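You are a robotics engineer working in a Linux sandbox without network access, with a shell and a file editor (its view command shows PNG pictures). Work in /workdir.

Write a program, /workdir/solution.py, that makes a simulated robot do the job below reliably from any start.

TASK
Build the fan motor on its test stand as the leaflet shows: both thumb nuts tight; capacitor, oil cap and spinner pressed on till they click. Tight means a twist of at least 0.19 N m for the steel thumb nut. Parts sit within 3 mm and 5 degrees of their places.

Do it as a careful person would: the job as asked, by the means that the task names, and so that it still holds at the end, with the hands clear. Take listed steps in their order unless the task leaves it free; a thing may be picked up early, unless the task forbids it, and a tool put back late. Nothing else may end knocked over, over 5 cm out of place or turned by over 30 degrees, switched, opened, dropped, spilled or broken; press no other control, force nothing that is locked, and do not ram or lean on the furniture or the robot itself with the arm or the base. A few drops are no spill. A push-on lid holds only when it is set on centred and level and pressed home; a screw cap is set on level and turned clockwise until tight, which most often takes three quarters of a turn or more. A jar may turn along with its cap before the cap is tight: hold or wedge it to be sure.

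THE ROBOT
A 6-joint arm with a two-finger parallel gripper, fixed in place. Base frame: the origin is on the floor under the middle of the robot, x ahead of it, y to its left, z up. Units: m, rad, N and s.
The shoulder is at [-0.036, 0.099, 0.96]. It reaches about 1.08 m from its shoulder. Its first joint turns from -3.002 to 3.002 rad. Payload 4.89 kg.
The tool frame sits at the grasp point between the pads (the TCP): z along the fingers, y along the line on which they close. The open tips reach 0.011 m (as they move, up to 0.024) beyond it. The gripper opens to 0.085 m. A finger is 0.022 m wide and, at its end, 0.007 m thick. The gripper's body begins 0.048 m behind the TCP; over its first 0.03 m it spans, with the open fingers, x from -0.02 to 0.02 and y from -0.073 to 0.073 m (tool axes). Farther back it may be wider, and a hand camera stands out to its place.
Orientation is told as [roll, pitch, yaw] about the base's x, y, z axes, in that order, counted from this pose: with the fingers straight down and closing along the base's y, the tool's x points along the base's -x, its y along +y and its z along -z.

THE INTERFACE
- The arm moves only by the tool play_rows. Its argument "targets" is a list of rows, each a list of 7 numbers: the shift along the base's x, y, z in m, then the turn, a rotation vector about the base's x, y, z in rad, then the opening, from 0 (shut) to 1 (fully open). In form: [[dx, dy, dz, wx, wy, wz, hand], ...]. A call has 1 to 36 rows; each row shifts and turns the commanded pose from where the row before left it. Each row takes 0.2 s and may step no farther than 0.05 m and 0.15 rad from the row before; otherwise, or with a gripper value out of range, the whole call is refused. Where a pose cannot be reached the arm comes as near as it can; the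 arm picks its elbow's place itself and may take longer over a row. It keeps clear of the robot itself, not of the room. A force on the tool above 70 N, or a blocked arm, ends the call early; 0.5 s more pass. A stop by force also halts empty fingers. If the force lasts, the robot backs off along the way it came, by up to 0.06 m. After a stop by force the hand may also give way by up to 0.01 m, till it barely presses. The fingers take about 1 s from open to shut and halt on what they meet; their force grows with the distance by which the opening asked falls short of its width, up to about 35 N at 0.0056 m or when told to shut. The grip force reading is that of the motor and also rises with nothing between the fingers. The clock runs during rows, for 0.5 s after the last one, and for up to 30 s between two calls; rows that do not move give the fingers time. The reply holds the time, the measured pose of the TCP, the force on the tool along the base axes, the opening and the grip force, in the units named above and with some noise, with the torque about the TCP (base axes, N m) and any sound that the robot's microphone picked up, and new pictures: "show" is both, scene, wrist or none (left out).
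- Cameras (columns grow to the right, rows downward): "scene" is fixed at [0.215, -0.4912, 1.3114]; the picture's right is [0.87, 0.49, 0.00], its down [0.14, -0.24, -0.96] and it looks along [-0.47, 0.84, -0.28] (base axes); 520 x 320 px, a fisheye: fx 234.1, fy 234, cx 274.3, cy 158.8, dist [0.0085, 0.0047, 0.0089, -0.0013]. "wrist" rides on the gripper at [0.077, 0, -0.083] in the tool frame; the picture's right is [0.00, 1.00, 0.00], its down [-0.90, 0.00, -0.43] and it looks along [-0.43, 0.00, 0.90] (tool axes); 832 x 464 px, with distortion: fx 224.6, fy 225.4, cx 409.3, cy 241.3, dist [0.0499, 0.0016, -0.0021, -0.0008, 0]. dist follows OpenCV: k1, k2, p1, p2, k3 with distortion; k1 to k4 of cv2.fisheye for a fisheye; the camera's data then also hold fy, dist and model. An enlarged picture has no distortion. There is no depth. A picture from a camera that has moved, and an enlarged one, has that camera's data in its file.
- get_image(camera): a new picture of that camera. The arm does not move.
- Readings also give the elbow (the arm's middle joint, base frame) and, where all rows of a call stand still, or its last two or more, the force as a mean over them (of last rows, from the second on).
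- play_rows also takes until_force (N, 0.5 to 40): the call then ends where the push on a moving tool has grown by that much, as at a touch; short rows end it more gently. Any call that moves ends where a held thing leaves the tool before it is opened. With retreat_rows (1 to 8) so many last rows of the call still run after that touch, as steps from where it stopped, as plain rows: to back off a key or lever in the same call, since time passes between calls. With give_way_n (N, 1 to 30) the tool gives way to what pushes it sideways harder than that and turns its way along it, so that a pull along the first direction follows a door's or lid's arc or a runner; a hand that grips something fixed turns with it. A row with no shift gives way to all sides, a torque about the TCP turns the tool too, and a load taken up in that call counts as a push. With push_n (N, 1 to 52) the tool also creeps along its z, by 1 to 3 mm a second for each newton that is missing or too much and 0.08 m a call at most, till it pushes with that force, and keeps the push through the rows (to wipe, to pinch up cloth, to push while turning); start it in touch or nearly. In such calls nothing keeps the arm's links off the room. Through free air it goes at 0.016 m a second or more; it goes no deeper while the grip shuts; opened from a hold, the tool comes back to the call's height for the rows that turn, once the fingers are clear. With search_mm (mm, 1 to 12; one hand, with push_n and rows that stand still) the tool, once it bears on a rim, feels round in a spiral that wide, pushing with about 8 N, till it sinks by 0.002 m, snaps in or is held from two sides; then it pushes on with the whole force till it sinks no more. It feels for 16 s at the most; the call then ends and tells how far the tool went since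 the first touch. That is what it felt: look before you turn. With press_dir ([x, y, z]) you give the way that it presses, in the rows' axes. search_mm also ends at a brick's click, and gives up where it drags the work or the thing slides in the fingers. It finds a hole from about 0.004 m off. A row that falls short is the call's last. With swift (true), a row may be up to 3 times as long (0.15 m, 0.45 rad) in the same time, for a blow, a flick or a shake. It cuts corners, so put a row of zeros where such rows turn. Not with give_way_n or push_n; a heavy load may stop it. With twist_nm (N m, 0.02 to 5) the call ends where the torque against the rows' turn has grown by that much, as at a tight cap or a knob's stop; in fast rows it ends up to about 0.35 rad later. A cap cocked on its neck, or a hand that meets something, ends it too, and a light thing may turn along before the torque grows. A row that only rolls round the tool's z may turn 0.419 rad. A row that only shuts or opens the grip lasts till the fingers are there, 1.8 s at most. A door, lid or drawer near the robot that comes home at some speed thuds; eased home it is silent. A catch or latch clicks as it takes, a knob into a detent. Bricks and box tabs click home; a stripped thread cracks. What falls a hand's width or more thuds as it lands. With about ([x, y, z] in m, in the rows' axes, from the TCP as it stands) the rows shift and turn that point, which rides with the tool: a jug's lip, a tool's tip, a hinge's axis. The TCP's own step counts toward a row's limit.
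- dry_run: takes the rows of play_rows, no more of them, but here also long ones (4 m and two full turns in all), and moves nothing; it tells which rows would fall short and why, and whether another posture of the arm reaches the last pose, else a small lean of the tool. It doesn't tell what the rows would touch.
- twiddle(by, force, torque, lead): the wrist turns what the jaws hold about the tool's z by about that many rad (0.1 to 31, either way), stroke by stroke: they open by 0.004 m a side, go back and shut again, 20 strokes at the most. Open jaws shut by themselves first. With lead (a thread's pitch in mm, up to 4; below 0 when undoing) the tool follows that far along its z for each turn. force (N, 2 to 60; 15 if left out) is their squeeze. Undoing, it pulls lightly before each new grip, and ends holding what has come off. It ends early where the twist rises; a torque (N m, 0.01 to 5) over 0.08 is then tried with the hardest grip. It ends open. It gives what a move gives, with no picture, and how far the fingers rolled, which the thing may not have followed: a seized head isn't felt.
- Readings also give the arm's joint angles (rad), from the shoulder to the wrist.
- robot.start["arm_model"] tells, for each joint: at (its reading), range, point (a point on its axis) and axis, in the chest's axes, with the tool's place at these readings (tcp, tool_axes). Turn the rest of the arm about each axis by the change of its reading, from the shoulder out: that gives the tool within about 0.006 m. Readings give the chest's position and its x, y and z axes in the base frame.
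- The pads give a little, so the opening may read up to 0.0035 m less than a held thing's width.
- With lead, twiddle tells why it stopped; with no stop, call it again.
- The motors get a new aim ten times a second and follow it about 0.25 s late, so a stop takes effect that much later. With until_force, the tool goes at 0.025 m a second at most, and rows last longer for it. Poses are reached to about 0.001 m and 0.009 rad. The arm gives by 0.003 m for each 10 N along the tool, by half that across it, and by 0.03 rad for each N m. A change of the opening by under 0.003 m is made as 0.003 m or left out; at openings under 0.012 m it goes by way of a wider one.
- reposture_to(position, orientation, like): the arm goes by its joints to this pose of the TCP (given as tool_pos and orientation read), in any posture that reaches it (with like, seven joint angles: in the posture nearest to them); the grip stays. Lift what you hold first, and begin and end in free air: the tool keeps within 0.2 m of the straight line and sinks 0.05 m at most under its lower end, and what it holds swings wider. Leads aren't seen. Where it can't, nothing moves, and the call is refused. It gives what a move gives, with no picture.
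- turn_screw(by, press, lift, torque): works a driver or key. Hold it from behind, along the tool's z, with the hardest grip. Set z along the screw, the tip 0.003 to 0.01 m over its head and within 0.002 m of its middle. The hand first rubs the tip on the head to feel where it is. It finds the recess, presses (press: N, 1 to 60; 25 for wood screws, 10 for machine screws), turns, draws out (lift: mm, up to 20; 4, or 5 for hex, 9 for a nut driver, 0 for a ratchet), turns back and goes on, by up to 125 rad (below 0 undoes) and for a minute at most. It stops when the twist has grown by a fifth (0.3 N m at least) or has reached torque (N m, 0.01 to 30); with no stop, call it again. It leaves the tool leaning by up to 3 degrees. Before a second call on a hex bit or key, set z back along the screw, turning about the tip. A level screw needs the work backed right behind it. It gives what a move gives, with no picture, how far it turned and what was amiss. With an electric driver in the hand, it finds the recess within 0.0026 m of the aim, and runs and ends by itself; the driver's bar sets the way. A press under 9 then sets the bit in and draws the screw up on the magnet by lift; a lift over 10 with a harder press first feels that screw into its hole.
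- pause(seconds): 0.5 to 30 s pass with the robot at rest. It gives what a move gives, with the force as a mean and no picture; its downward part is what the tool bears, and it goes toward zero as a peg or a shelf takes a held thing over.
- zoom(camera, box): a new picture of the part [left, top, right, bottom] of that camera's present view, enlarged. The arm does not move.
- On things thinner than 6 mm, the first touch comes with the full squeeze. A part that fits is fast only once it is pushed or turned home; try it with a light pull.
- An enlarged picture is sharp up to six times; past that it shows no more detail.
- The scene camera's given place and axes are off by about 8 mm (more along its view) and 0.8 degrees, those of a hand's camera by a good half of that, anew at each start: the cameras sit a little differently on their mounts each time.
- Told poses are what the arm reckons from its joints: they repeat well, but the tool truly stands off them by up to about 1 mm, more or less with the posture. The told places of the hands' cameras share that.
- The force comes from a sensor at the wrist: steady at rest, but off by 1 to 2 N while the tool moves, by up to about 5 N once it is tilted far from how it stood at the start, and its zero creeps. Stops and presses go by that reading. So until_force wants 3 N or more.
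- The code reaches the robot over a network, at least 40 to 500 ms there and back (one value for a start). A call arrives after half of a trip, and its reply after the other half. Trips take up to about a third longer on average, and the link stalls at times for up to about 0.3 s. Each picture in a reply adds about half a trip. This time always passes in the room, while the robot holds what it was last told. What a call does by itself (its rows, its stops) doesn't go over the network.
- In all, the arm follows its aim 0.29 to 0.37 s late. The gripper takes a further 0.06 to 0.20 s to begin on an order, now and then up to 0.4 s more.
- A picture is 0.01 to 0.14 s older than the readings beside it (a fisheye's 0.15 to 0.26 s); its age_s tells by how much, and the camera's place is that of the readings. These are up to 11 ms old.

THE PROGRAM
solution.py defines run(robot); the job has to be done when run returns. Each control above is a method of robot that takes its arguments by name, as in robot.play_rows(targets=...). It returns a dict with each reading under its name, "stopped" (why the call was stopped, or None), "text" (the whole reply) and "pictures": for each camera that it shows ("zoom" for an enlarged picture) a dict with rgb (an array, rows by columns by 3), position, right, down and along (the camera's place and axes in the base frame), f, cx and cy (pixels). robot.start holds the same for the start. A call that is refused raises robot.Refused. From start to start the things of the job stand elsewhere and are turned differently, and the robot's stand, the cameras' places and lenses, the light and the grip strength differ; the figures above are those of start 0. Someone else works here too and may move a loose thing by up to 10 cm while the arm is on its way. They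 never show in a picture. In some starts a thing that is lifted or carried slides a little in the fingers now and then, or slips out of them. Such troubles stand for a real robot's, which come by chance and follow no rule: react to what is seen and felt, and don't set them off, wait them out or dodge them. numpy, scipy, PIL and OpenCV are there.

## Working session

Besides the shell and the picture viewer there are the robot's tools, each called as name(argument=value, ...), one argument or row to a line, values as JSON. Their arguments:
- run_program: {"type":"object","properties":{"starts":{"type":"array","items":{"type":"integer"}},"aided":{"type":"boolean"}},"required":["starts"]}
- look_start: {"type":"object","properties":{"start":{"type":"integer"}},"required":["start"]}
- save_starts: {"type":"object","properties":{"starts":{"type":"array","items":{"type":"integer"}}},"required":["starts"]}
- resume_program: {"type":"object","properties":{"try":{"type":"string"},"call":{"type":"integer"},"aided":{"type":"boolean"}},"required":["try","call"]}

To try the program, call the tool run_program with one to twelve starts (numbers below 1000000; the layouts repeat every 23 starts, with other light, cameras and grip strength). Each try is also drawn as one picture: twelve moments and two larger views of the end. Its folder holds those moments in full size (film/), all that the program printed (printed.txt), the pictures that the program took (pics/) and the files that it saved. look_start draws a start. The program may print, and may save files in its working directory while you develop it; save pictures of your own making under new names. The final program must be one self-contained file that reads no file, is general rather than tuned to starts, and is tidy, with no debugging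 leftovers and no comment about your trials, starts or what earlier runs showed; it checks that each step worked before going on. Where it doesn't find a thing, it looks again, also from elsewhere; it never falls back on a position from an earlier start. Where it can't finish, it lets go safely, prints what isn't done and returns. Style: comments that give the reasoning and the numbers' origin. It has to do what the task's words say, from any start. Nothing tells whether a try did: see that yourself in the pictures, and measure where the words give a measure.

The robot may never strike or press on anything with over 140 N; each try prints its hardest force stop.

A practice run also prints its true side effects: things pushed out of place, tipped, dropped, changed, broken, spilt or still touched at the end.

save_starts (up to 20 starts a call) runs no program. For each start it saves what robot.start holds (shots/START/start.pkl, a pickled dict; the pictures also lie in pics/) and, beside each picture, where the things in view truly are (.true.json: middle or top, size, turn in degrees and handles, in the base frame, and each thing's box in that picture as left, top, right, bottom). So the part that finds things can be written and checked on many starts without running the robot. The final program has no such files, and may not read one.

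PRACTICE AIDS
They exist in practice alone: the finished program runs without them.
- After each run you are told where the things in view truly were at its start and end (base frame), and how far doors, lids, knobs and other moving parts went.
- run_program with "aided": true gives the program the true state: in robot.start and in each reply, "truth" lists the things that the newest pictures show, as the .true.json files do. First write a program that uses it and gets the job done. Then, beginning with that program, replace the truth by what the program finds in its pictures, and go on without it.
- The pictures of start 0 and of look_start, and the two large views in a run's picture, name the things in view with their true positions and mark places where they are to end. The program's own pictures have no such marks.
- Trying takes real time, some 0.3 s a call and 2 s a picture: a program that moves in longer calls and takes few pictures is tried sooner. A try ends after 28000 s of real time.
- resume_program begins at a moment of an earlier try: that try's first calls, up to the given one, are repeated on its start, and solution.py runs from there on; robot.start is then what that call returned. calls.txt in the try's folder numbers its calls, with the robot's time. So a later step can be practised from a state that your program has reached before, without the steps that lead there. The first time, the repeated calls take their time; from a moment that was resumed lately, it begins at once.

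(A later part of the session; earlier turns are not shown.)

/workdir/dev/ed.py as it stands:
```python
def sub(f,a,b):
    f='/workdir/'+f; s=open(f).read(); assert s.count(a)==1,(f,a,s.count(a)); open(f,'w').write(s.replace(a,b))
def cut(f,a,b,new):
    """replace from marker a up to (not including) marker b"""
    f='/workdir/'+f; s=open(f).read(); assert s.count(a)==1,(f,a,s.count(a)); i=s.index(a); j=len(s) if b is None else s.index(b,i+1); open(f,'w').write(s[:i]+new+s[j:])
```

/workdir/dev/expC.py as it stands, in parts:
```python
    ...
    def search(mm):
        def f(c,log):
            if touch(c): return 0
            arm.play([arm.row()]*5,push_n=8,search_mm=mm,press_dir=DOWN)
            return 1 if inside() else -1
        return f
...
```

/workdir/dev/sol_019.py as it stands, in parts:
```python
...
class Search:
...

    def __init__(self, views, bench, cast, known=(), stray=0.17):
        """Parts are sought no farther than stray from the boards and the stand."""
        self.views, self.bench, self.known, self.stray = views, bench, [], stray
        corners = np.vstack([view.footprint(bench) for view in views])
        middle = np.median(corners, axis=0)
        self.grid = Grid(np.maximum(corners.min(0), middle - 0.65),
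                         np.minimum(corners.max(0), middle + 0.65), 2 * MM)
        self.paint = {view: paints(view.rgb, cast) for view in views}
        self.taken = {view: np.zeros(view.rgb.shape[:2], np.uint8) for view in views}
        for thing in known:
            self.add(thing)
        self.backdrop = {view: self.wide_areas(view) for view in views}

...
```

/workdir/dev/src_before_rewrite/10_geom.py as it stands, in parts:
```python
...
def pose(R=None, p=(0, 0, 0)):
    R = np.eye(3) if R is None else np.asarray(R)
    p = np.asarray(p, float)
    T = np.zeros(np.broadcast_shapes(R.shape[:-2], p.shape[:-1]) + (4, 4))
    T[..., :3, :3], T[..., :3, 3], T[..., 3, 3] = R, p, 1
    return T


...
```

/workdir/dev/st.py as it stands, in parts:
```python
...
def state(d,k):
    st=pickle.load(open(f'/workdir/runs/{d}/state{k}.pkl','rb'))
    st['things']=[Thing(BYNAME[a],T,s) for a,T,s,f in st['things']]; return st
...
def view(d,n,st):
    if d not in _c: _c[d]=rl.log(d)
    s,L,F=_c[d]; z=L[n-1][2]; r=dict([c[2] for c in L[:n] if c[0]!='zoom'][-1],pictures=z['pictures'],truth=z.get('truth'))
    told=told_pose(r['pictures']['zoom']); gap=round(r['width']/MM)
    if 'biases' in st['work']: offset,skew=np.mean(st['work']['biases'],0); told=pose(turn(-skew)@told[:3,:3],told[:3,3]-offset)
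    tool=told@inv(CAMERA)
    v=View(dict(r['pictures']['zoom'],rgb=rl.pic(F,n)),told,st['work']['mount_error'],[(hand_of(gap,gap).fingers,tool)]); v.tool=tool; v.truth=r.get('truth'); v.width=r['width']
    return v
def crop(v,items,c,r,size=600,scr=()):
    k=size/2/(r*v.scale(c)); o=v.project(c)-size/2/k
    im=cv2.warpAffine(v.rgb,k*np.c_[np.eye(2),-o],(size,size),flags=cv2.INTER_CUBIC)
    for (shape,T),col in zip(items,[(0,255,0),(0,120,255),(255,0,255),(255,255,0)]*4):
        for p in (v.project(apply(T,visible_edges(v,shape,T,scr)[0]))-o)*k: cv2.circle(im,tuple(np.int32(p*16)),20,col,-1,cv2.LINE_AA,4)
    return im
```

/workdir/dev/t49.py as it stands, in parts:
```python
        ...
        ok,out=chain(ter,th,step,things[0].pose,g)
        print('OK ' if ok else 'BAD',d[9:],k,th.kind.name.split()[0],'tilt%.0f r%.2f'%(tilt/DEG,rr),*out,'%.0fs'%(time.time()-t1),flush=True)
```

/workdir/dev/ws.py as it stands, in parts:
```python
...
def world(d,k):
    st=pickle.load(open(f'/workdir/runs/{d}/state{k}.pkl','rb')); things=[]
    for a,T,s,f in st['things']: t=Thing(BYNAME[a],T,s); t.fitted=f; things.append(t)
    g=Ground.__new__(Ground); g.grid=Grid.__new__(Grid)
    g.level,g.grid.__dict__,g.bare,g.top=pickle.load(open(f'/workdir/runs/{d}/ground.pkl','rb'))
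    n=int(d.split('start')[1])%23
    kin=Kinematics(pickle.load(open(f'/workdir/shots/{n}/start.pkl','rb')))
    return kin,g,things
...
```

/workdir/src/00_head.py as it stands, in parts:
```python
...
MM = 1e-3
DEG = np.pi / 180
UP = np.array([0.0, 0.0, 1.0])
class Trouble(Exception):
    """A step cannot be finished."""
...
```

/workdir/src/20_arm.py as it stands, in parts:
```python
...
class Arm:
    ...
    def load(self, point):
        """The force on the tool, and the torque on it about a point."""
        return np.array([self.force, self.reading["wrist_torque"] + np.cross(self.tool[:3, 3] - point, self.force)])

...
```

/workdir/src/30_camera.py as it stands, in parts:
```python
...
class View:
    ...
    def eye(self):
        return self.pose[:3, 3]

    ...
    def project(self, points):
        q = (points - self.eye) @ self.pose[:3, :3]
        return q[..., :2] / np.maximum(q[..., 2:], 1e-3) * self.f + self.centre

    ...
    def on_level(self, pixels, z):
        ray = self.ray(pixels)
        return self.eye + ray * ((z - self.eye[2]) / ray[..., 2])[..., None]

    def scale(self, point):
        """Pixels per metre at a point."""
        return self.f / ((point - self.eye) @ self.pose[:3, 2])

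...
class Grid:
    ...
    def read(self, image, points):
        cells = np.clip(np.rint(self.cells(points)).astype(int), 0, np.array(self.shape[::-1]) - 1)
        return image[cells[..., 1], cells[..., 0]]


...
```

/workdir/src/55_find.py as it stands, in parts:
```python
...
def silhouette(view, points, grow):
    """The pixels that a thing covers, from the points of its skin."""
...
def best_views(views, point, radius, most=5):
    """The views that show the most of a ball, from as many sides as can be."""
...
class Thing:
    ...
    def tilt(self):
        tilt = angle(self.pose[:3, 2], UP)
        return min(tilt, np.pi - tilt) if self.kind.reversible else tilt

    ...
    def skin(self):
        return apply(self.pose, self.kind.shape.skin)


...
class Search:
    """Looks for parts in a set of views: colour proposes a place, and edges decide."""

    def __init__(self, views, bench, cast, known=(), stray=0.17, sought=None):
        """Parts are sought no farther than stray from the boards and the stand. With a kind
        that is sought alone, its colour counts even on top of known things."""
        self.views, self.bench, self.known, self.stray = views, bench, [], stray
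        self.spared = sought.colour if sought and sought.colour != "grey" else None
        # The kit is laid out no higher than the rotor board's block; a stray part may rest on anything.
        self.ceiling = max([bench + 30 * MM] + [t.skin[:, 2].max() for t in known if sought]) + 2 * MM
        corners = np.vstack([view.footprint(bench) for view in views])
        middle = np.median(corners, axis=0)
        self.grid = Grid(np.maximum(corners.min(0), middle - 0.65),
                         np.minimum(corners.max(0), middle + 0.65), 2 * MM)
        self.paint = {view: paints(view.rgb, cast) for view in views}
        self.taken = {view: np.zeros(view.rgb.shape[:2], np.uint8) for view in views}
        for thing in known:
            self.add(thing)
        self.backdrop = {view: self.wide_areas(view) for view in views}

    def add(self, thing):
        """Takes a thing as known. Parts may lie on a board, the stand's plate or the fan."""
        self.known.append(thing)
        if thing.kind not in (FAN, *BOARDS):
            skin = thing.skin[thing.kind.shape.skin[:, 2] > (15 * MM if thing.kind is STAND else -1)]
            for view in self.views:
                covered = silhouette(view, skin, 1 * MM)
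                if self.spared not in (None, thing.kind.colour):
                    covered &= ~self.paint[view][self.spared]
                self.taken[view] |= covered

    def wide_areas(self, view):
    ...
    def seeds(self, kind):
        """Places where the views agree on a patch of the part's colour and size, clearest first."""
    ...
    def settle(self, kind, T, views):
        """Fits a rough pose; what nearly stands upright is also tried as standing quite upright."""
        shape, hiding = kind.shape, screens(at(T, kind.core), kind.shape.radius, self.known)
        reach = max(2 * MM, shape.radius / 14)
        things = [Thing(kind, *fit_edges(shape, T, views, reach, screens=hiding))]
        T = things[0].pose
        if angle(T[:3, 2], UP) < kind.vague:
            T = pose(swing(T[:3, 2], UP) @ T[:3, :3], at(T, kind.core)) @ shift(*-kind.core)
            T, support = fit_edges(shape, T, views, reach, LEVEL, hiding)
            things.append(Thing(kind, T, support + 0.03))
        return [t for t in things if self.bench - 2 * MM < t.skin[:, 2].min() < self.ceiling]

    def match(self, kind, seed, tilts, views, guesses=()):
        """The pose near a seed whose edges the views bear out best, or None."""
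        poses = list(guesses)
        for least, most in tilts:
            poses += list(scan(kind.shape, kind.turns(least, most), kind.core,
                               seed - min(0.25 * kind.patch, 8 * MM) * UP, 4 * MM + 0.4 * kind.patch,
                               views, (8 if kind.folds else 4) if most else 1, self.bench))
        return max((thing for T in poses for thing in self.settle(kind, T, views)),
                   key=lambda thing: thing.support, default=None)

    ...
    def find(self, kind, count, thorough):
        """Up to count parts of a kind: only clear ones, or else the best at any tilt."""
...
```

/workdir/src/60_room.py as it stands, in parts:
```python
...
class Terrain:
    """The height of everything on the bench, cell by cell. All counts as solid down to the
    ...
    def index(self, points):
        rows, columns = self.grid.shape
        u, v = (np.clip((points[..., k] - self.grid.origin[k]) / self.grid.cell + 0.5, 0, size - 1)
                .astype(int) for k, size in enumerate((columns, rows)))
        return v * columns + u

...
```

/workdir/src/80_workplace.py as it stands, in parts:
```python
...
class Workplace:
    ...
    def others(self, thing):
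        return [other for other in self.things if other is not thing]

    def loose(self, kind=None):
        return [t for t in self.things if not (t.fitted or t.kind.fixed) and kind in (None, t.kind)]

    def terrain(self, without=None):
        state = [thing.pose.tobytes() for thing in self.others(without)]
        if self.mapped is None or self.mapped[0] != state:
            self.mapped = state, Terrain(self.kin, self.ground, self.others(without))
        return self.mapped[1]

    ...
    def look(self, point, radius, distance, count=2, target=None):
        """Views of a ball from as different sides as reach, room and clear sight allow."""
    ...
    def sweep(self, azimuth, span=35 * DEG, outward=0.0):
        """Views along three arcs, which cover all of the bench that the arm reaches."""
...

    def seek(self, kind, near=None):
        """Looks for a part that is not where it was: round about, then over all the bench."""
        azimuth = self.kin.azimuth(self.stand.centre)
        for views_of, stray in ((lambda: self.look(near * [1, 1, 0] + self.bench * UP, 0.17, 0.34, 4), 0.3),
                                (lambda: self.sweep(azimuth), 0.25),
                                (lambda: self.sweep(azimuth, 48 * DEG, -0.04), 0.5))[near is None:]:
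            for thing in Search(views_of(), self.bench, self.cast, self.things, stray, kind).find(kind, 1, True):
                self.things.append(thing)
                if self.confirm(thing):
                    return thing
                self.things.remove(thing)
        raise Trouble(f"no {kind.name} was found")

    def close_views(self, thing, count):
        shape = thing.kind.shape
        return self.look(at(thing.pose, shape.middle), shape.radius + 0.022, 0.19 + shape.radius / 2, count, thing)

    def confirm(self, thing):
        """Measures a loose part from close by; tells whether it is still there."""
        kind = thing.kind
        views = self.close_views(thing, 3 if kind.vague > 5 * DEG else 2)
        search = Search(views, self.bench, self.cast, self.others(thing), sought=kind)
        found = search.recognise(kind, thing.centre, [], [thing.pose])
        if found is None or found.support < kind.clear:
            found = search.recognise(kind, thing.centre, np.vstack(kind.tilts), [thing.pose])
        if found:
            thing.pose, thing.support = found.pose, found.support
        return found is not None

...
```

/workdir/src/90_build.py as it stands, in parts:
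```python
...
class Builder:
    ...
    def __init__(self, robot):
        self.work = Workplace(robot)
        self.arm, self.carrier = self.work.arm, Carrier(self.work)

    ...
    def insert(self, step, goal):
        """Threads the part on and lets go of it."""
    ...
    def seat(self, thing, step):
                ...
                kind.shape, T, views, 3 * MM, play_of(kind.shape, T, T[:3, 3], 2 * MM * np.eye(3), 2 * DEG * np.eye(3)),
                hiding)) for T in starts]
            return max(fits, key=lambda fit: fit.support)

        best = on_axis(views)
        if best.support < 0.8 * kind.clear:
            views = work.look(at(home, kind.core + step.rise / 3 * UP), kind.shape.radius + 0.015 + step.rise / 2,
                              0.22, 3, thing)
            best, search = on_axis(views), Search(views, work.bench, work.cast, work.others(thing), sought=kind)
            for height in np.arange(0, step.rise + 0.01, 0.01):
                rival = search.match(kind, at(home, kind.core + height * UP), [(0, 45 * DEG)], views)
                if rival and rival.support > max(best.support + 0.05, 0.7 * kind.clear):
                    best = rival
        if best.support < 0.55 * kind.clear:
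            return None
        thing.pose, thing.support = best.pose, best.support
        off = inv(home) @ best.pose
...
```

View /tmp/m.png

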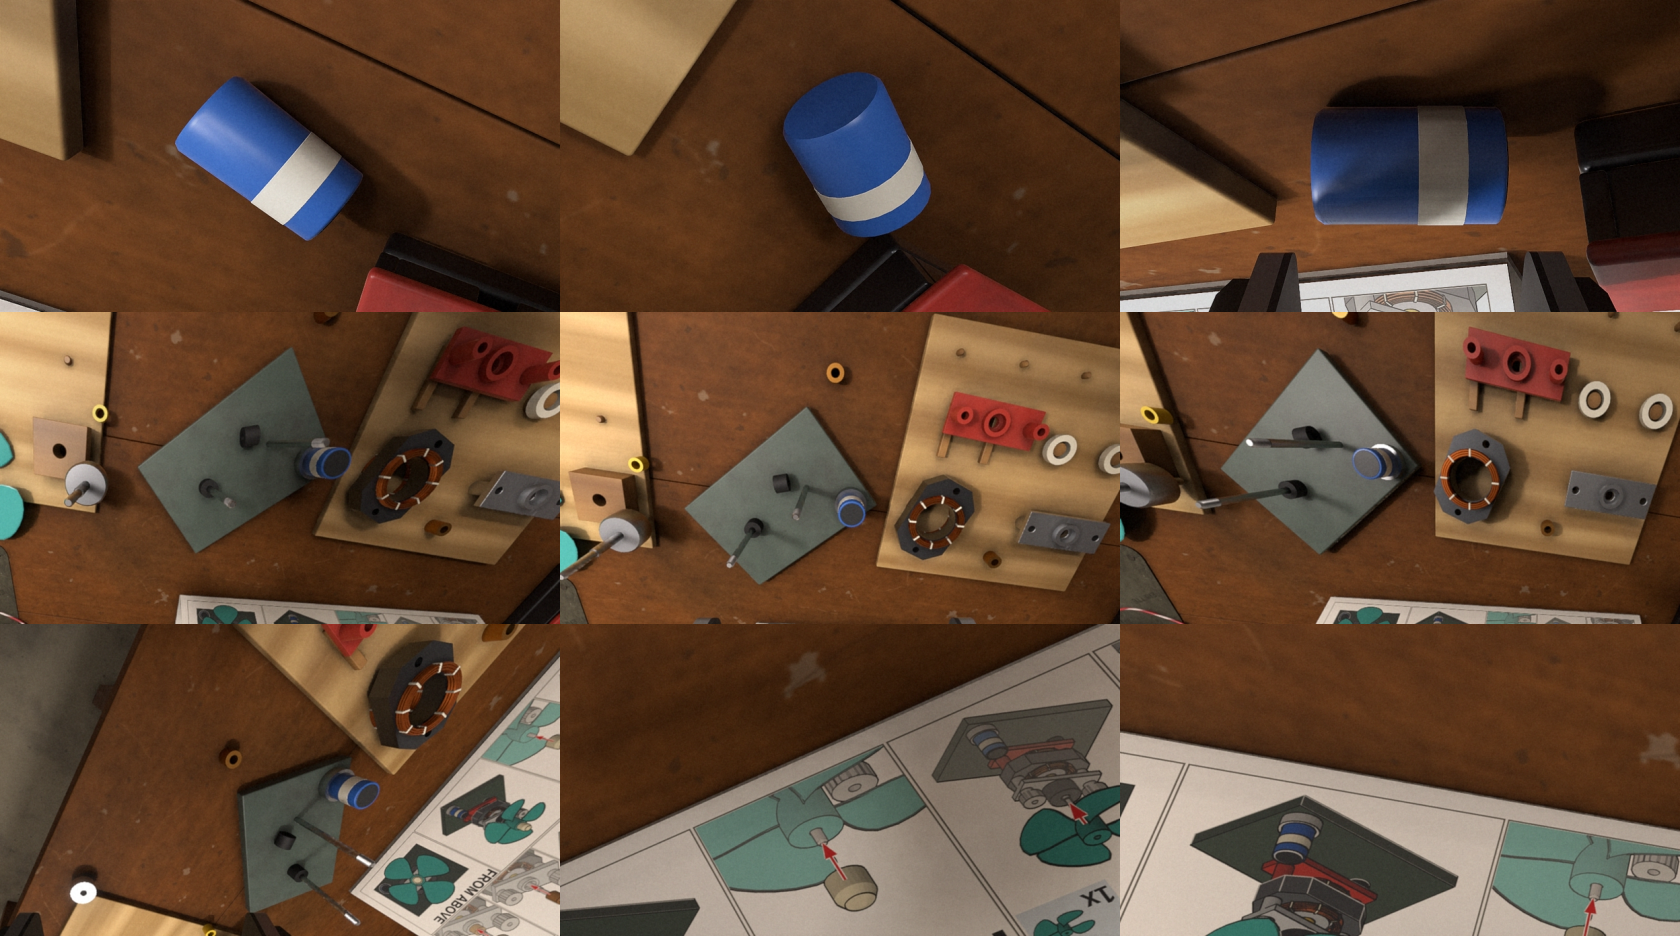

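```bash
cd /workdir/dev; export OMP_NUM_THREADS=1 OPENBLAS_NUM_THREADS=1; cat > seekset.py <<'E'
"""cases: (run, step, zoom calls of the near look, true centre)"""
import re,glob,pickle,numpy as np,rl
cases=[]
for f in sorted(glob.glob('/workdir/runs/02[3-9]_*/trace.txt')+glob.glob('/workdir/runs/03*/trace.txt')):
    d=f.split('/')[-2]
    if d.startswith('027'): continue
    lines=open(f).read().split('\n'); k=None; F=None
    for i,l in enumerate(lines):
        m=re.match(r'STEP (\d+)',l)
        if m: k=int(m[1])
        m=re.match(r'\s+#(\d+) confirm (.*) False',l)
        if m and k is not None and not re.search('confirm',lines[i-1]) :
            n=int(m[1]); nm=m[2]; good=None
            for l2 in lines[i+1:]:
                g=re.match(r'\s+#(\d+) confirm (.*) True s([\d.]+) \[(.*?)\] tilt([\d.]+) yaw([-\d.]+)',l2)
                if 'STEP' in l2 or 'DROP' in l2 or 'left the tool' in l2: break
                if g and (float(g[3])>.5 or nm=='rotor'): good=(np.array(g[4].split(),float)/1e3,float(g[5]),float(g[3])); break
            if F is None: F=rl.log(d)[2]
            cases.append((d,k,nm,[z for z in F if z>n][:4],good))
pickle.dump(cases,open('cal/seekset.pkl','wb')); print(len(cases),[c[:3] for c in cases if c[4] is None])
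E
python3 seekset.py; cat > t52.py <<'E'
from ws import *
cases=pickle.load(open('cal/seekset.pkl','rb')); a,b=int(sys.argv[1]),int(sys.argv[2])
for i,(d,k,nm,zs,good) in list(enumerate(cases))[a::b]:
    if good is None and (d,k)==('028_start41',11): good=(np.array([.838,.49,.772]),90,0)
    if good is None: continue
    st=state(d,k); kin,g,things=world(d,k); V=[view(d,n,st) for n in zs]; kind=BYNAME[nm]; t0=time.time()
    nxt=glob.glob(f'/workdir/runs/{d}/state{k+1}.pkl'); loose=[t for t in things if t.kind is kind and not t.fitted]
    if len(loose)>1:
        left=[t.pose for t in world(d,k+1)[2] if t.kind is kind and not t.fitted] if nxt else []
        gone=[t for t in loose if not any(np.linalg.norm(t.pose[:3,3]-T[:3,3])<.004 for T in left)][0]
    else: gone=loose[0]
    known=[t for t in things if t is not gone]
    S=Search(V,st['work']['bench'],st['work']['cast'],known,.3,kind,*([g] if 'ground' in Search.__init__.__code__.co_varnames else []))
    sd=S.seeds(kind); rank=[j for j,s in enumerate(sd) if np.linalg.norm(s-good[0])<kind.shape.radius+.012]
    R=S.find(kind,1,True); e=[np.linalg.norm(t.pose[:3,3]-good[0])<kind.shape.height+.006 for t in R]
    print(i,d[:3],d[9:],nm.split()[-1],'tilt%.0f'%good[1],'seed',rank[:1],'/',len(sd),'OK ' if any(e) else 'BAD',['%.2f'%(t.support/kind.clear) for t in R],'%.0fs'%(time.time()-t0),flush=True)
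E
timeout 570 python3 t52.py 0 2 > /tmp/o1 2>&1 & timeout 570 python3 t52.py 1 2 > /tmp/o2 2>&1; wait; cat /tmp/o1 /tmp/o2 | sort -n
```

```text
59 [('028_start40', 2, 'rubber mount'), ('028_start41', 11, 'thumb nut')]
0 023 0 bracket tilt0 seed [0] / 6 OK  ['1.09'] 10s
1 023 0 bearing tilt0 seed [0] / 22 OK  ['1.03'] 6s
2 023 1 mount tilt0 seed [0] / 52 OK  ['1.15'] 4s
3 023 15 bracket tilt0 seed [0] / 3 OK  ['1.25'] 10s
4 023 4 cap tilt0 seed [0] / 9 OK  ['1.23'] 4s
5 024 1 rotor tilt94 seed [0] / 6 OK  ['0.91'] 8s
6 024 19 mount tilt0 seed [0] / 23 OK  ['1.21'] 5s
7 024 3 bracket tilt11 seed [0] / 5 OK  ['1.08'] 7s
8 024 5 nut tilt54 seed [0] / 19 OK  ['0.93'] 7s
9 024 5 bearing tilt0 seed [0] / 46 OK  ['1.22'] 4s
10 025 2 mount tilt0 seed [0] / 34 OK  ['1.18'] 4s
11 025 2 bracket tilt0 seed [0] / 7 OK  ['1.21'] 9s
12 025 6 bearing tilt0 seed [0] / 22 OK  ['1.15'] 4s
13 025 6 nut tilt0 seed [0] / 38 OK  ['1.22'] 2s
14 025 7 ring tilt0 seed [0] / 25 OK  ['1.18'] 6s
15 025 8 mount tilt0 seed [0] / 51 OK  ['1.22'] 3s
16 026 33 bracket tilt140 seed [0] / 4 OK  ['1.18'] 40s
17 026 35 mount tilt0 seed [0] / 41 OK  ['1.23'] 2s
18 028 37 capacitor tilt91 seed [0] / 3 OK  ['1.24'] 5s
19 028 37 bracket tilt10 seed [0] / 3 OK  ['1.24'] 6s
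20 028 37 ring tilt0 seed [0] / 37 OK  ['1.14'] 4s
21 028 37 spacer tilt91 seed [0] / 26 OK  ['0.91'] 6s
22 028 37 nut tilt0 seed [0] / 32 OK  ['1.30'] 4s
23 028 37 blade tilt0 seed [0] / 2 OK  ['1.29'] 11s
24 028 37 spinner tilt0 seed [0] / 63 OK  ['1.31'] 4s
25 028 39 capacitor tilt91 seed [0] / 6 OK  ['1.10'] 6s
26 028 39 mount tilt0 seed [0] / 17 OK  ['1.28'] 3s
27 028 39 bracket tilt4 seed [0] / 4 OK  ['1.24'] 8s
28 028 39 spacer tilt90 seed [0] / 16 OK  ['0.80'] 5s
29 028 39 bracket tilt12 seed [0] / 6 OK  ['1.24'] 8s
30 028 39 bearing tilt0 seed [0] / 26 OK  ['1.22'] 3s
31 028 39 bearing tilt0 seed [0] / 137 OK  ['1.24'] 4s
32 028 39 ring tilt0 seed [0] / 52 OK  ['1.22'] 5s
33 028 39 cap tilt0 seed [0] / 8 OK  ['1.21'] 4s
34 028 39 blade tilt0 seed [0] / 2 OK  ['1.25'] 12s
35 028 39 spinner tilt0 seed [0] / 63 OK  ['1.20'] 4s
36 028 40 capacitor tilt90 seed [0] / 5 OK  ['1.17'] 4s
37 028 40 mount tilt0 seed [0] / 24 OK  ['1.20'] 4s
38 028 40 mount tilt91 seed [0] / 84 BAD ['0.99'] 3s
39 028 40 mount tilt91 seed [] / 42 BAD ['0.66'] 6s
41 028 41 capacitor tilt90 seed [0] / 5 OK  ['0.96'] 6s
42 028 41 bracket tilt0 seed [0] / 5 OK  ['1.06'] 5s
43 028 41 bearing tilt90 seed [0] / 60 OK  ['0.74'] 6s
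44 028 41 ring tilt0 seed [0] / 41 OK  ['1.10'] 3s
45 028 41 stator tilt17 seed [0] / 6 OK  ['1.06'] 6s
46 028 41 rotor tilt1 seed [0] / 14 OK  ['1.09'] 3s
47 028 41 spacer tilt90 seed [0] / 17 OK  ['0.73'] 4s
48 028 41 bracket tilt54 seed [0] / 9 OK  ['0.99'] 47s
49 028 41 nut tilt0 seed [0] / 31 OK  ['1.10'] 3s
50 028 41 nut tilt90 seed [] / 12 BAD [] 4s
51 028 43 mount tilt0 seed [0] / 38 OK  ['1.19'] 2s
52 028 43 mount tilt0 seed [0] / 56 OK  ['1.19'] 2s
53 028 43 bearing tilt0 seed [0] / 121 OK  ['1.12'] 2s
54 028 43 bearing tilt0 seed [0] / 158 OK  ['1.11'] 3s
55 028 43 ring tilt0 seed [0] / 40 OK  ['1.12'] 3s
56 028 43 stator tilt0 seed [0] / 2 OK  ['1.16'] 6s
57 028 43 rotor tilt93 seed [0] / 6 OK  ['1.13'] 3s
58 028 43 bracket tilt54 seed [1] / 6 BAD [] 50s
```

```bash
cd /workdir; cat runs/02[3-8]_*/trace.txt | grep -E "confirm .* True" | sed -E 's/.*confirm (.*) True s([0-9.]+).*/\1 \2/' | python3 -c "
import sys,collections,numpy as np
D=collections.defaultdict(list)
for l in sys.stdin: *n,s=l.split(); D[' '.join(n)].append(float(s))
for k,v in D.items(): print(k,len(v),np.sort(v)[:8],np.median(v))"
```

```text
capacitor 46 [0.42 0.46 0.48 0.49 0.55 0.56 0.56 0.57] 0.64
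rubber mount 68 [0.42 0.46 0.75 0.75 0.77 0.78 0.78 0.78] 0.91
red bracket 42 [0.42 0.6  0.63 0.63 0.65 0.67 0.68 0.68] 0.745
bearing 60 [0.59 0.65 0.65 0.67 0.72 0.74 0.74 0.76] 0.89
felt ring 46 [0.67 0.73 0.78 0.79 0.79 0.81 0.82 0.83] 0.86
stator 23 [0.53 0.53 0.56 0.57 0.58 0.58 0.59 0.59] 0.6
rotor 38 [0.33 0.35 0.37 0.39 0.39 0.4  0.41 0.41] 0.46
spacer 29 [0.74 0.78 0.78 0.8  0.81 0.81 0.82 0.82] 0.9
silver bracket 31 [0.55 0.58 0.59 0.6  0.62 0.62 0.64 0.65] 0.7
thumb nut 45 [0.51 0.62 0.69 0.7  0.7  0.73 0.73 0.74] 0.83
oil cap 19 [0.69 0.78 0.78 0.8  0.83 0.84 0.84 0.88] 0.89
fan blade 19 [0.69 0.69 0.71 0.72 0.72 0.72 0.72 0.73] 0.74
spinner 24 [0.6  0.64 0.69 0.69 0.69 0.7  0.7  0.7 ] 0.71
```

```bash
cd /workdir; python3 - <<'E'
import sys; sys.path.insert(0,'dev')
from ed import *
f='src/55_find.py'
cut(f,'''    def __init__(self, views, bench, cast, known=(), stray=0.17, sought=None):''','''        corners = np.vstack([view.footprint''','''    def __init__(self, views, bench, cast, known=(), stray=0.17):
        """Parts are sought no farther than stray from the boards and the stand."""
        self.views, self.bench, self.known, self.stray = views, bench, [], stray
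        # The kit is laid out no higher than the rotor board's block.
        self.ceiling = bench + 32 * MM
''')
sub(f,'''            for view in self.views:
                covered = silhouette(view, skin, 1 * MM)
                if self.spared not in (None, thing.kind.colour):
                    covered &= ~self.paint[view][self.spared]
                self.taken[view] |= covered
''','''            for view in self.views:
                self.taken[view] |= self.covered(view, thing.kind, skin)

    def covered(self, view, kind, skin):
        return silhouette(view, skin, 1 * MM)
''')
sub(f,'''        return [t for t in things if self.bench - 2 * MM < t.skin[:, 2].min() < self.ceiling]
''','''        return [thing for thing in things if self.rests(thing.skin)]

    def rests(self, skin):
        """Whether a part may lie there."""
        return self.bench - 2 * MM < skin[:, 2].min() < self.ceiling
''')
s=open('/workdir/'+f).read()
s=s.rstrip('\n')+'''


class Quest(Search):
    """A search for one part that may have got anywhere: onto known things, or among the clutter."""

    def __init__(self, views, cast, terrain, known, kind, stray=0.17):
        self.kind, self.terrain = kind, terrain
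        super().__init__(views, terrain.ground.level, cast, known, stray)
        self.low_ceiling, self.ceiling = self.ceiling, max(thing.skin[:, 2].max() for thing in known) + 2 * MM

    def covered(self, view, kind, skin):
        """The part's colour counts even on top of known things, unless they may have it too."""
        covered = super().covered(view, kind, skin)
        return covered if self.kind.colour in ("grey", kind.colour) else covered & ~self.paint[view][self.kind.colour]

    def wide_areas(self, view):
        """What differs from the 5 cm around it is no backdrop."""
        usual = cv2.medianBlur(view.rgb, 2 * int(0.025 * view.scale(view.on_level(view.size / 2, self.bench))) + 1)
        return super().wide_areas(view) & (abs(np.log((view.rgb + 8.0) / (usual + 8.0))).max(2) < 0.25)

    def in_the_open(self, point):
        """The leaflet has drawings of all the parts."""
        return self.terrain.ground.top.ravel()[self.terrain.index(point)] < self.bench + 0.03

    def seeds(self, kind):
        return [seed for seed in super().seeds(kind) if self.in_the_open(seed)]

    def rests(self, skin):
        gap = (skin[:, 2] - self.terrain.top.ravel()[self.terrain.index(skin)]).min()
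        return super().rests(skin) and (gap < 4 * MM or skin[:, 2].min() < self.low_ceiling)

    def stands_out(self, thing, views):
        """On the mat no bench shows around it, so there the edges alone must vouch for it."""
        twins = [t for t in self.known if np.linalg.norm(t.centre - thing.centre) < thing.kind.patch]
        return super().stands_out(thing, views) or thing.support > 0.85 * thing.kind.clear and not twins
'''
open('/workdir/'+f,'w').write(s)
f='src/80_workplace.py'
cut(f,'''    def seek(self, kind, near=None):''','''    def close_views''','''    def quest(self, views, kind, thing=None, stray=0.17):
        return Quest(views, self.cast, self.terrain(thing), self.others(thing), kind, stray)

    def seek(self, kind, near=None):
        """Looks for a part that is not where it was: round about, then over all the bench.
        A doubtful find counts only if there is no better."""
        azimuth, finds = self.kin.azimuth(self.stand.centre), []
        for views_of, stray in ((lambda: self.look(near * [1, 1, 0] + self.bench * UP, 0.17, 0.34, 4), 0.3),
                                (lambda: self.sweep(azimuth), 0.25),
                                (lambda: self.sweep(azimuth, 48 * DEG, -0.04), 0.5))[near is None:]:
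            finds += filter(self.confirm, self.quest(views_of(), kind, stray=stray).find(kind, 1, True))
            if finds and finds[-1].support > 0.8 * kind.clear:
                break
        if not finds:
            raise Trouble(f"no {kind.name} was found")
        self.things.append(max(finds, key=lambda thing: thing.support))
        return self.things[-1]

''')
sub(f,'''        search = Search(views, self.bench, self.cast, self.others(thing), sought=kind)
''','''        search = self.quest(views, kind, thing)
''')
sub('src/90_build.py','''Search(views, work.bench, work.cast, work.others(thing), sought=kind)''','''work.quest(views, kind, thing)''')
E
grep -n "cost = self.terrain()" src/80_workplace.py; cd dev; export OMP_NUM_THREADS=1 OPENBLAS_NUM_THREADS=1; python3 - <<'E'
s=open('t52.py').read()
a=s.index("    S=Search("); b=s.index("    sd=S.seeds")
s=s[:a]+"    S=Quest(V,st['work']['cast'],Terrain(kin,g,known),known,kind,.3)\n"+s[b:]
s=s.replace("    if good is None: continue","    if (d,k)==('028_start40',2) and good: good=(np.array([.513,.5418,.7819]),90,0)\n    if good is None: continue")
open('t52.py','w').write(s)
E
timeout 570 python3 t52.py 0 2 > /tmp/o1 2>&1 & timeout 570 python3 t52.py 1 2 > /tmp/o2 2>&1; wait; cat /tmp/o1 /tmp/o2 | sort -n | grep -vE "seed \[0\].* OK  \['(1|0.9)"
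```

```text
89:        cost = self.terrain().rate(shift(z=-0.015) @ poses, ANY_HAND.lots, 0.03)
0 023 0 bracket tilt0 seed [2] / 12 OK  ['1.09'] 8s
8 024 5 nut tilt54 seed [2] / 40 OK  ['0.93'] 5s
11 025 2 bracket tilt0 seed [1] / 14 OK  ['1.21'] 8s
14 025 7 ring tilt0 seed [3] / 80 OK  ['1.18'] 5s
28 028 39 spacer tilt90 seed [0] / 16 OK  ['0.80'] 5s
29 028 39 bracket tilt12 seed [2] / 12 OK  ['1.24'] 8s
32 028 39 ring tilt0 seed [1] / 60 OK  ['1.22'] 5s
39 028 40 mount tilt90 seed [] / 83 BAD [] 5s
43 028 41 bearing tilt90 seed [0] / 60 OK  ['0.74'] 5s
47 028 41 spacer tilt90 seed [0] / 17 OK  ['0.73'] 5s
48 028 41 bracket tilt54 seed [2] / 12 OK  ['0.99'] 51s
50 028 41 nut tilt90 seed [0] / 80 OK  ['0.61'] 5s
58 028 43 bracket tilt54 seed [2] / 7 BAD [] 38s
```

```bash
cd /workdir; python3 - <<'E'
import sys; sys.path.insert(0,'dev')
from ed import *
f='src/55_find.py'
cut(f,'''    def wide_areas(self, view):
        """What differs''','''    def in_the_open''','')
sub(f,'thing.support > 0.85 * thing.kind.clear and not twins\n','''thing.support > 0.75 * thing.kind.clear and not twins

    def candidates(self):
        """The best find on the open bench; then the best where the backdrop is searched as well,
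        wherever it differs from the 5 cm around."""
        yield from self.find(self.kind, 1, True)
        for view in self.views:
            usual = cv2.medianBlur(view.rgb, 2 * int(0.025 * view.scale(view.on_level(view.size / 2, self.bench))) + 1)
            self.backdrop[view] &= abs(np.log((view.rgb + 8.0) / (usual + 8.0))).max(2) < 0.25
        yield from self.find(self.kind, 1, True)
''')
f='src/80_workplace.py'
cut(f,'''            finds += filter(''','''        if not finds:''','''            for thing in self.quest(views_of(), kind, stray=stray).candidates():
                self.things.append(thing)
                if self.confirm(thing):
                    if thing.support > 0.8 * kind.clear:
                        return thing
                    finds.append(thing)
                self.things.remove(thing)
''')
E
cd dev; export OMP_NUM_THREADS=1 OPENBLAS_NUM_THREADS=1; cat > t53.py <<'E'
from ws import *
from mont import mont
cases=pickle.load(open('cal/seekset.pkl','rb')); d,k,nm,zs,good=cases[int(sys.argv[1])]
if (d,k)==('028_start40',2): good=(np.array([.513,.5418,.7819]),90,0)
st=state(d,k); kin,g,things=world(d,k); V=[view(d,n,st) for n in zs]; kind=BYNAME[nm]
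known=[t for t in things if t.kind is not kind or t.fitted]; S=Quest(V,st['work']['cast'],Terrain(kin,g,known),known,kind,.3)
sd=S.seeds(kind); print(good,np.array(sd[:4])); s=min(sd,key=lambda s:np.linalg.norm(s-good[0])); vs=best_views(V,s,kind.patch); best=None
for tl in kind.tilts:
    t=S.match(kind,s,tl,vs)
    if t: print(t.support,t.centre,t.tilt/DEG,Search.stands_out(S,t,vs)); best=t if not best or t.support>best.support else best
ims=[crop(v,[(kind.shape,best.pose)] if best else [],s,kind.shape.radius+.03,400) for v in V]
def m(v):
    k=200/((kind.shape.radius+.03)*v.scale(s)); o=v.project(s)-200/k
    return cv2.warpAffine(np.uint8(255*np.dstack([S.paint[v][kind.colour],S.taken[v],S.backdrop[v]])),k*np.c_[np.eye(2),-o],(400,400))
cv2.imwrite(sys.argv[2],np.vstack([np.hstack(ims),np.hstack([m(v) for v in V])])[...,::-1])
E
python3 t53.py 58 /tmp/a.png & python3 t53.py 38 /tmp/b.png; wait; python3 -c "
import cv2,numpy as np; cv2.imwrite('/tmp/a.png',np.vstack([cv2.imread('/tmp/a.png'),cv2.imread('/tmp/b.png')]))"
```

```text
(array([0.513 , 0.5418, 0.7819]), 90, 0) [[0.5172 0.5361 0.7839]
 [0.3612 0.9301 0.7679]
 [0.4812 0.7621 0.8519]
 [0.4432 0.8141 0.8279]]
0.6821233697189782 [0.5191 0.5385 0.7821] 89.98397148153968 True
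(array([0.3533, 0.7327, 0.7742]), 54.0, 0.7) [[0.3692 0.7136 0.7718]
 [0.4852 0.6616 0.7718]
 [0.4212 0.5816 0.7878]
 [0.3132 0.7296 0.8798]]
0.24312832956925728 [0.3653 0.7248 0.7765] 49.82092060311168 True
0.24042055698231043 [0.3676 0.7212 0.7784] 60.58624923233049 True
```

View /tmp/a.png

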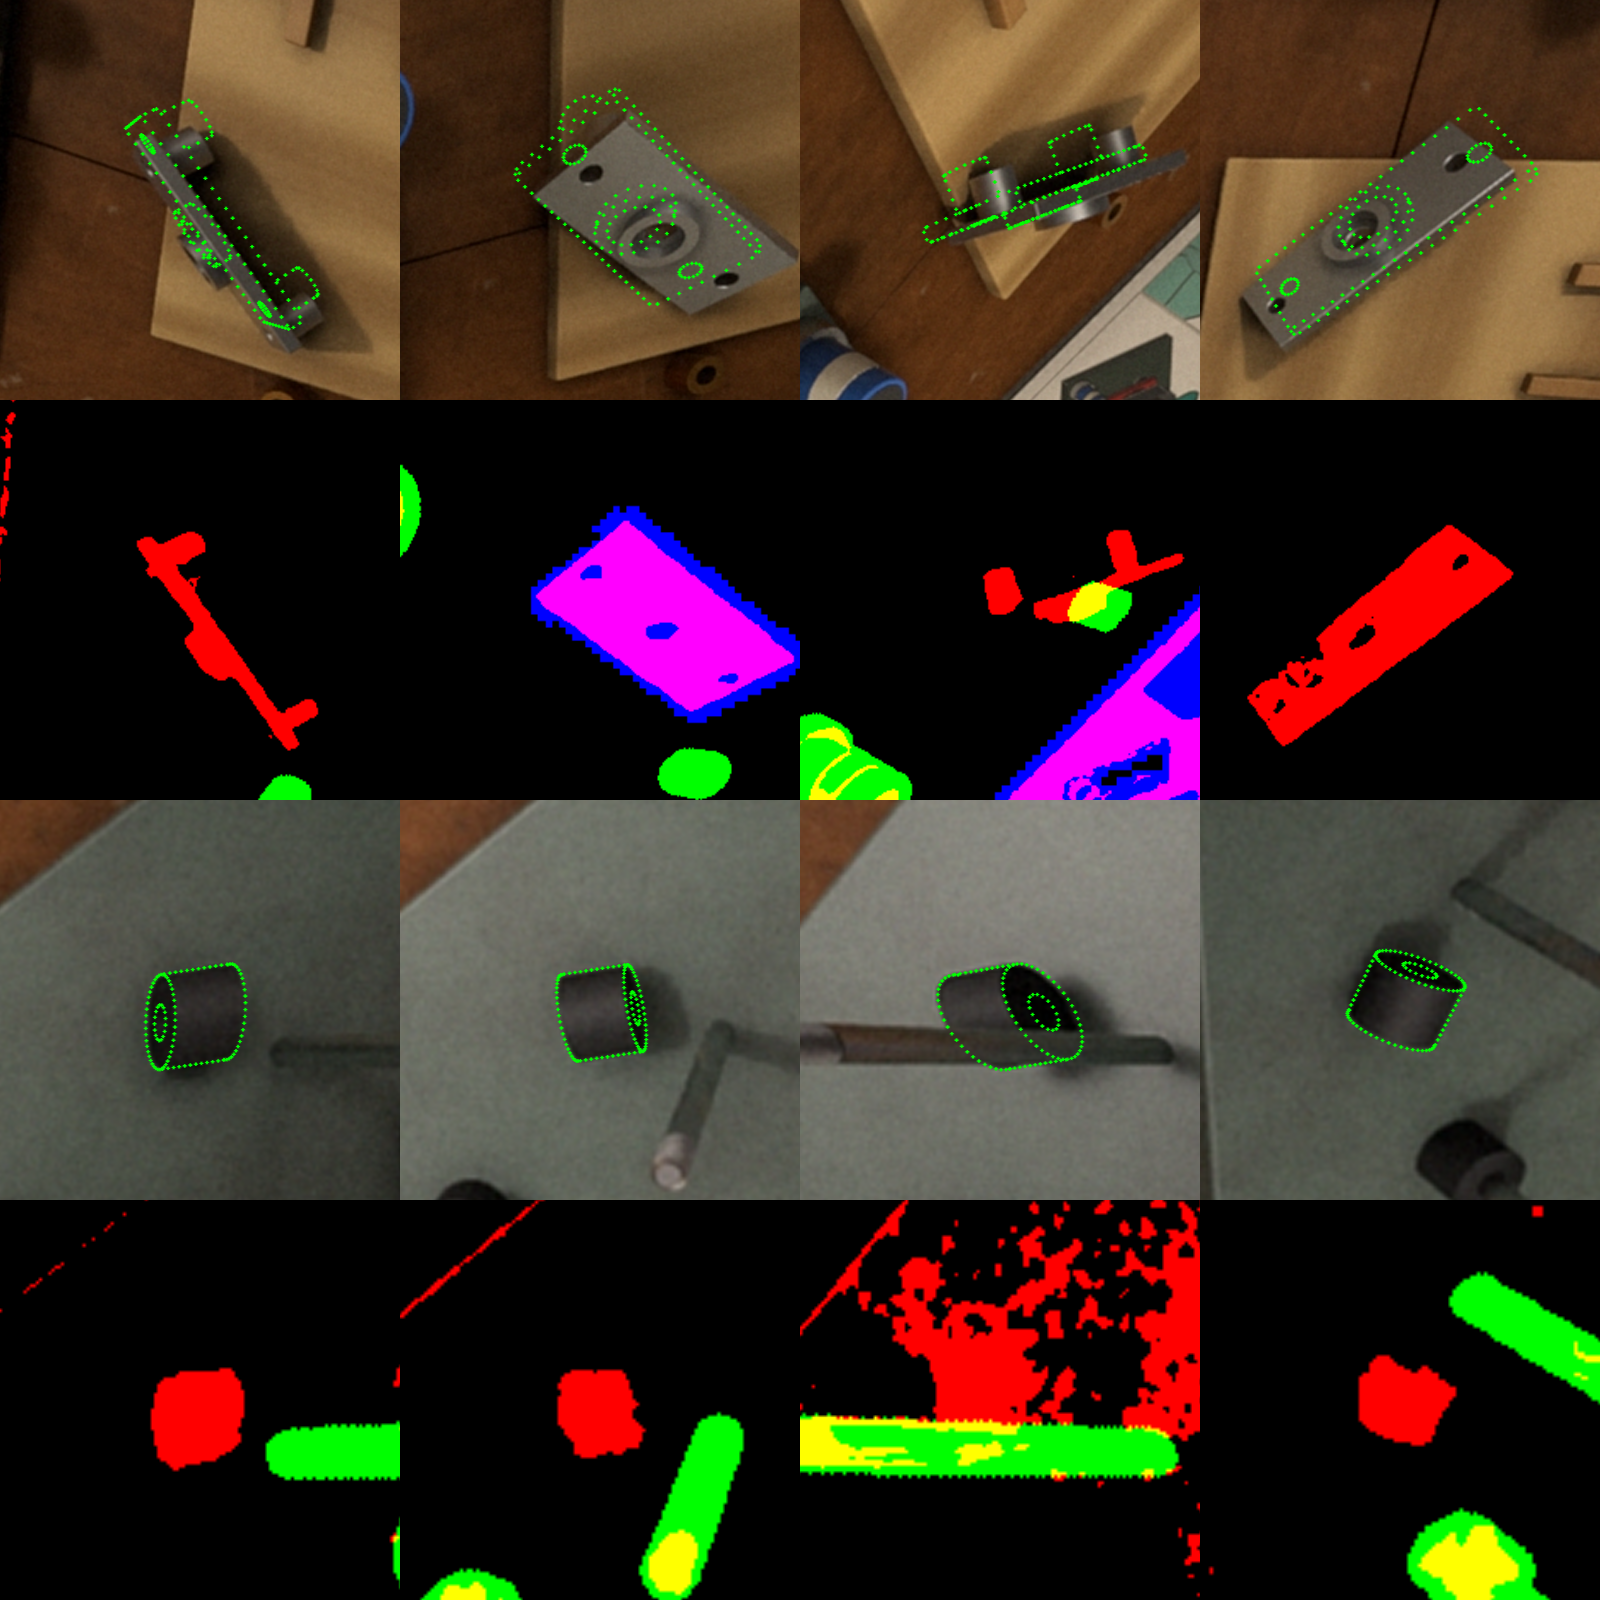

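```bash
cd /workdir; python3 - <<'E'
import sys; sys.path.insert(0,'dev')
from ed import *
f='src/55_find.py'
sub(f,'''    def stands_out(self, thing, views):
        """On the mat''','''    def match(self, kind, seed, tilts, views, guesses=()):
        """A large part's seed may be well off its middle; a poor match is still nearer to it."""
        best = super().match(kind, seed, tilts, views, guesses)
        if best and kind.folds and best.support < 0.75 * kind.clear:
            best = super().match(kind, best.centre, tilts, views, [best.pose]) or best
        return best

    def stands_out(self, thing, views):
        """On the mat''')
s=open('dev/t52.py').read()
s=s.replace("R=S.find(kind,1,True);","""R=[]
    for t in S.candidates():
        R.append(t)
        if np.linalg.norm(t.pose[:3,3]-good[0])<kind.shape.height+.006: break
   """)
open('dev/t52.py','w').write(s)
E
cd dev; export OMP_NUM_THREADS=1 OPENBLAS_NUM_THREADS=1; timeout 570 python3 t52.py 0 2 > /tmp/o1 2>&1 & timeout 570 python3 t52.py 1 2 > /tmp/o2 2>&1; wait; cat /tmp/o1 /tmp/o2 | sort -n | grep -vE "seed \[0\].* OK  \['(1|0.9).* .s"
```

```text
16 026 33 bracket tilt140 seed [0] / 4 OK  ['1.18'] 32s
28 028 39 spacer tilt90 seed [0] / 16 OK  ['0.80'] 3s
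39 028 40 mount tilt90 seed [] / 31 BAD ['0.66'] 6s
43 028 41 bearing tilt90 seed [0] / 60 OK  ['0.74'] 3s
47 028 41 spacer tilt90 seed [0] / 17 OK  ['0.73'] 3s
48 028 41 bracket tilt54 seed [0] / 9 OK  ['0.99'] 52s
50 028 41 nut tilt90 seed [] / 12 OK  ['0.76', '0.61'] 6s
58 028 43 bracket tilt54 seed [0] / 5 OK  ['1.10'] 12s
```

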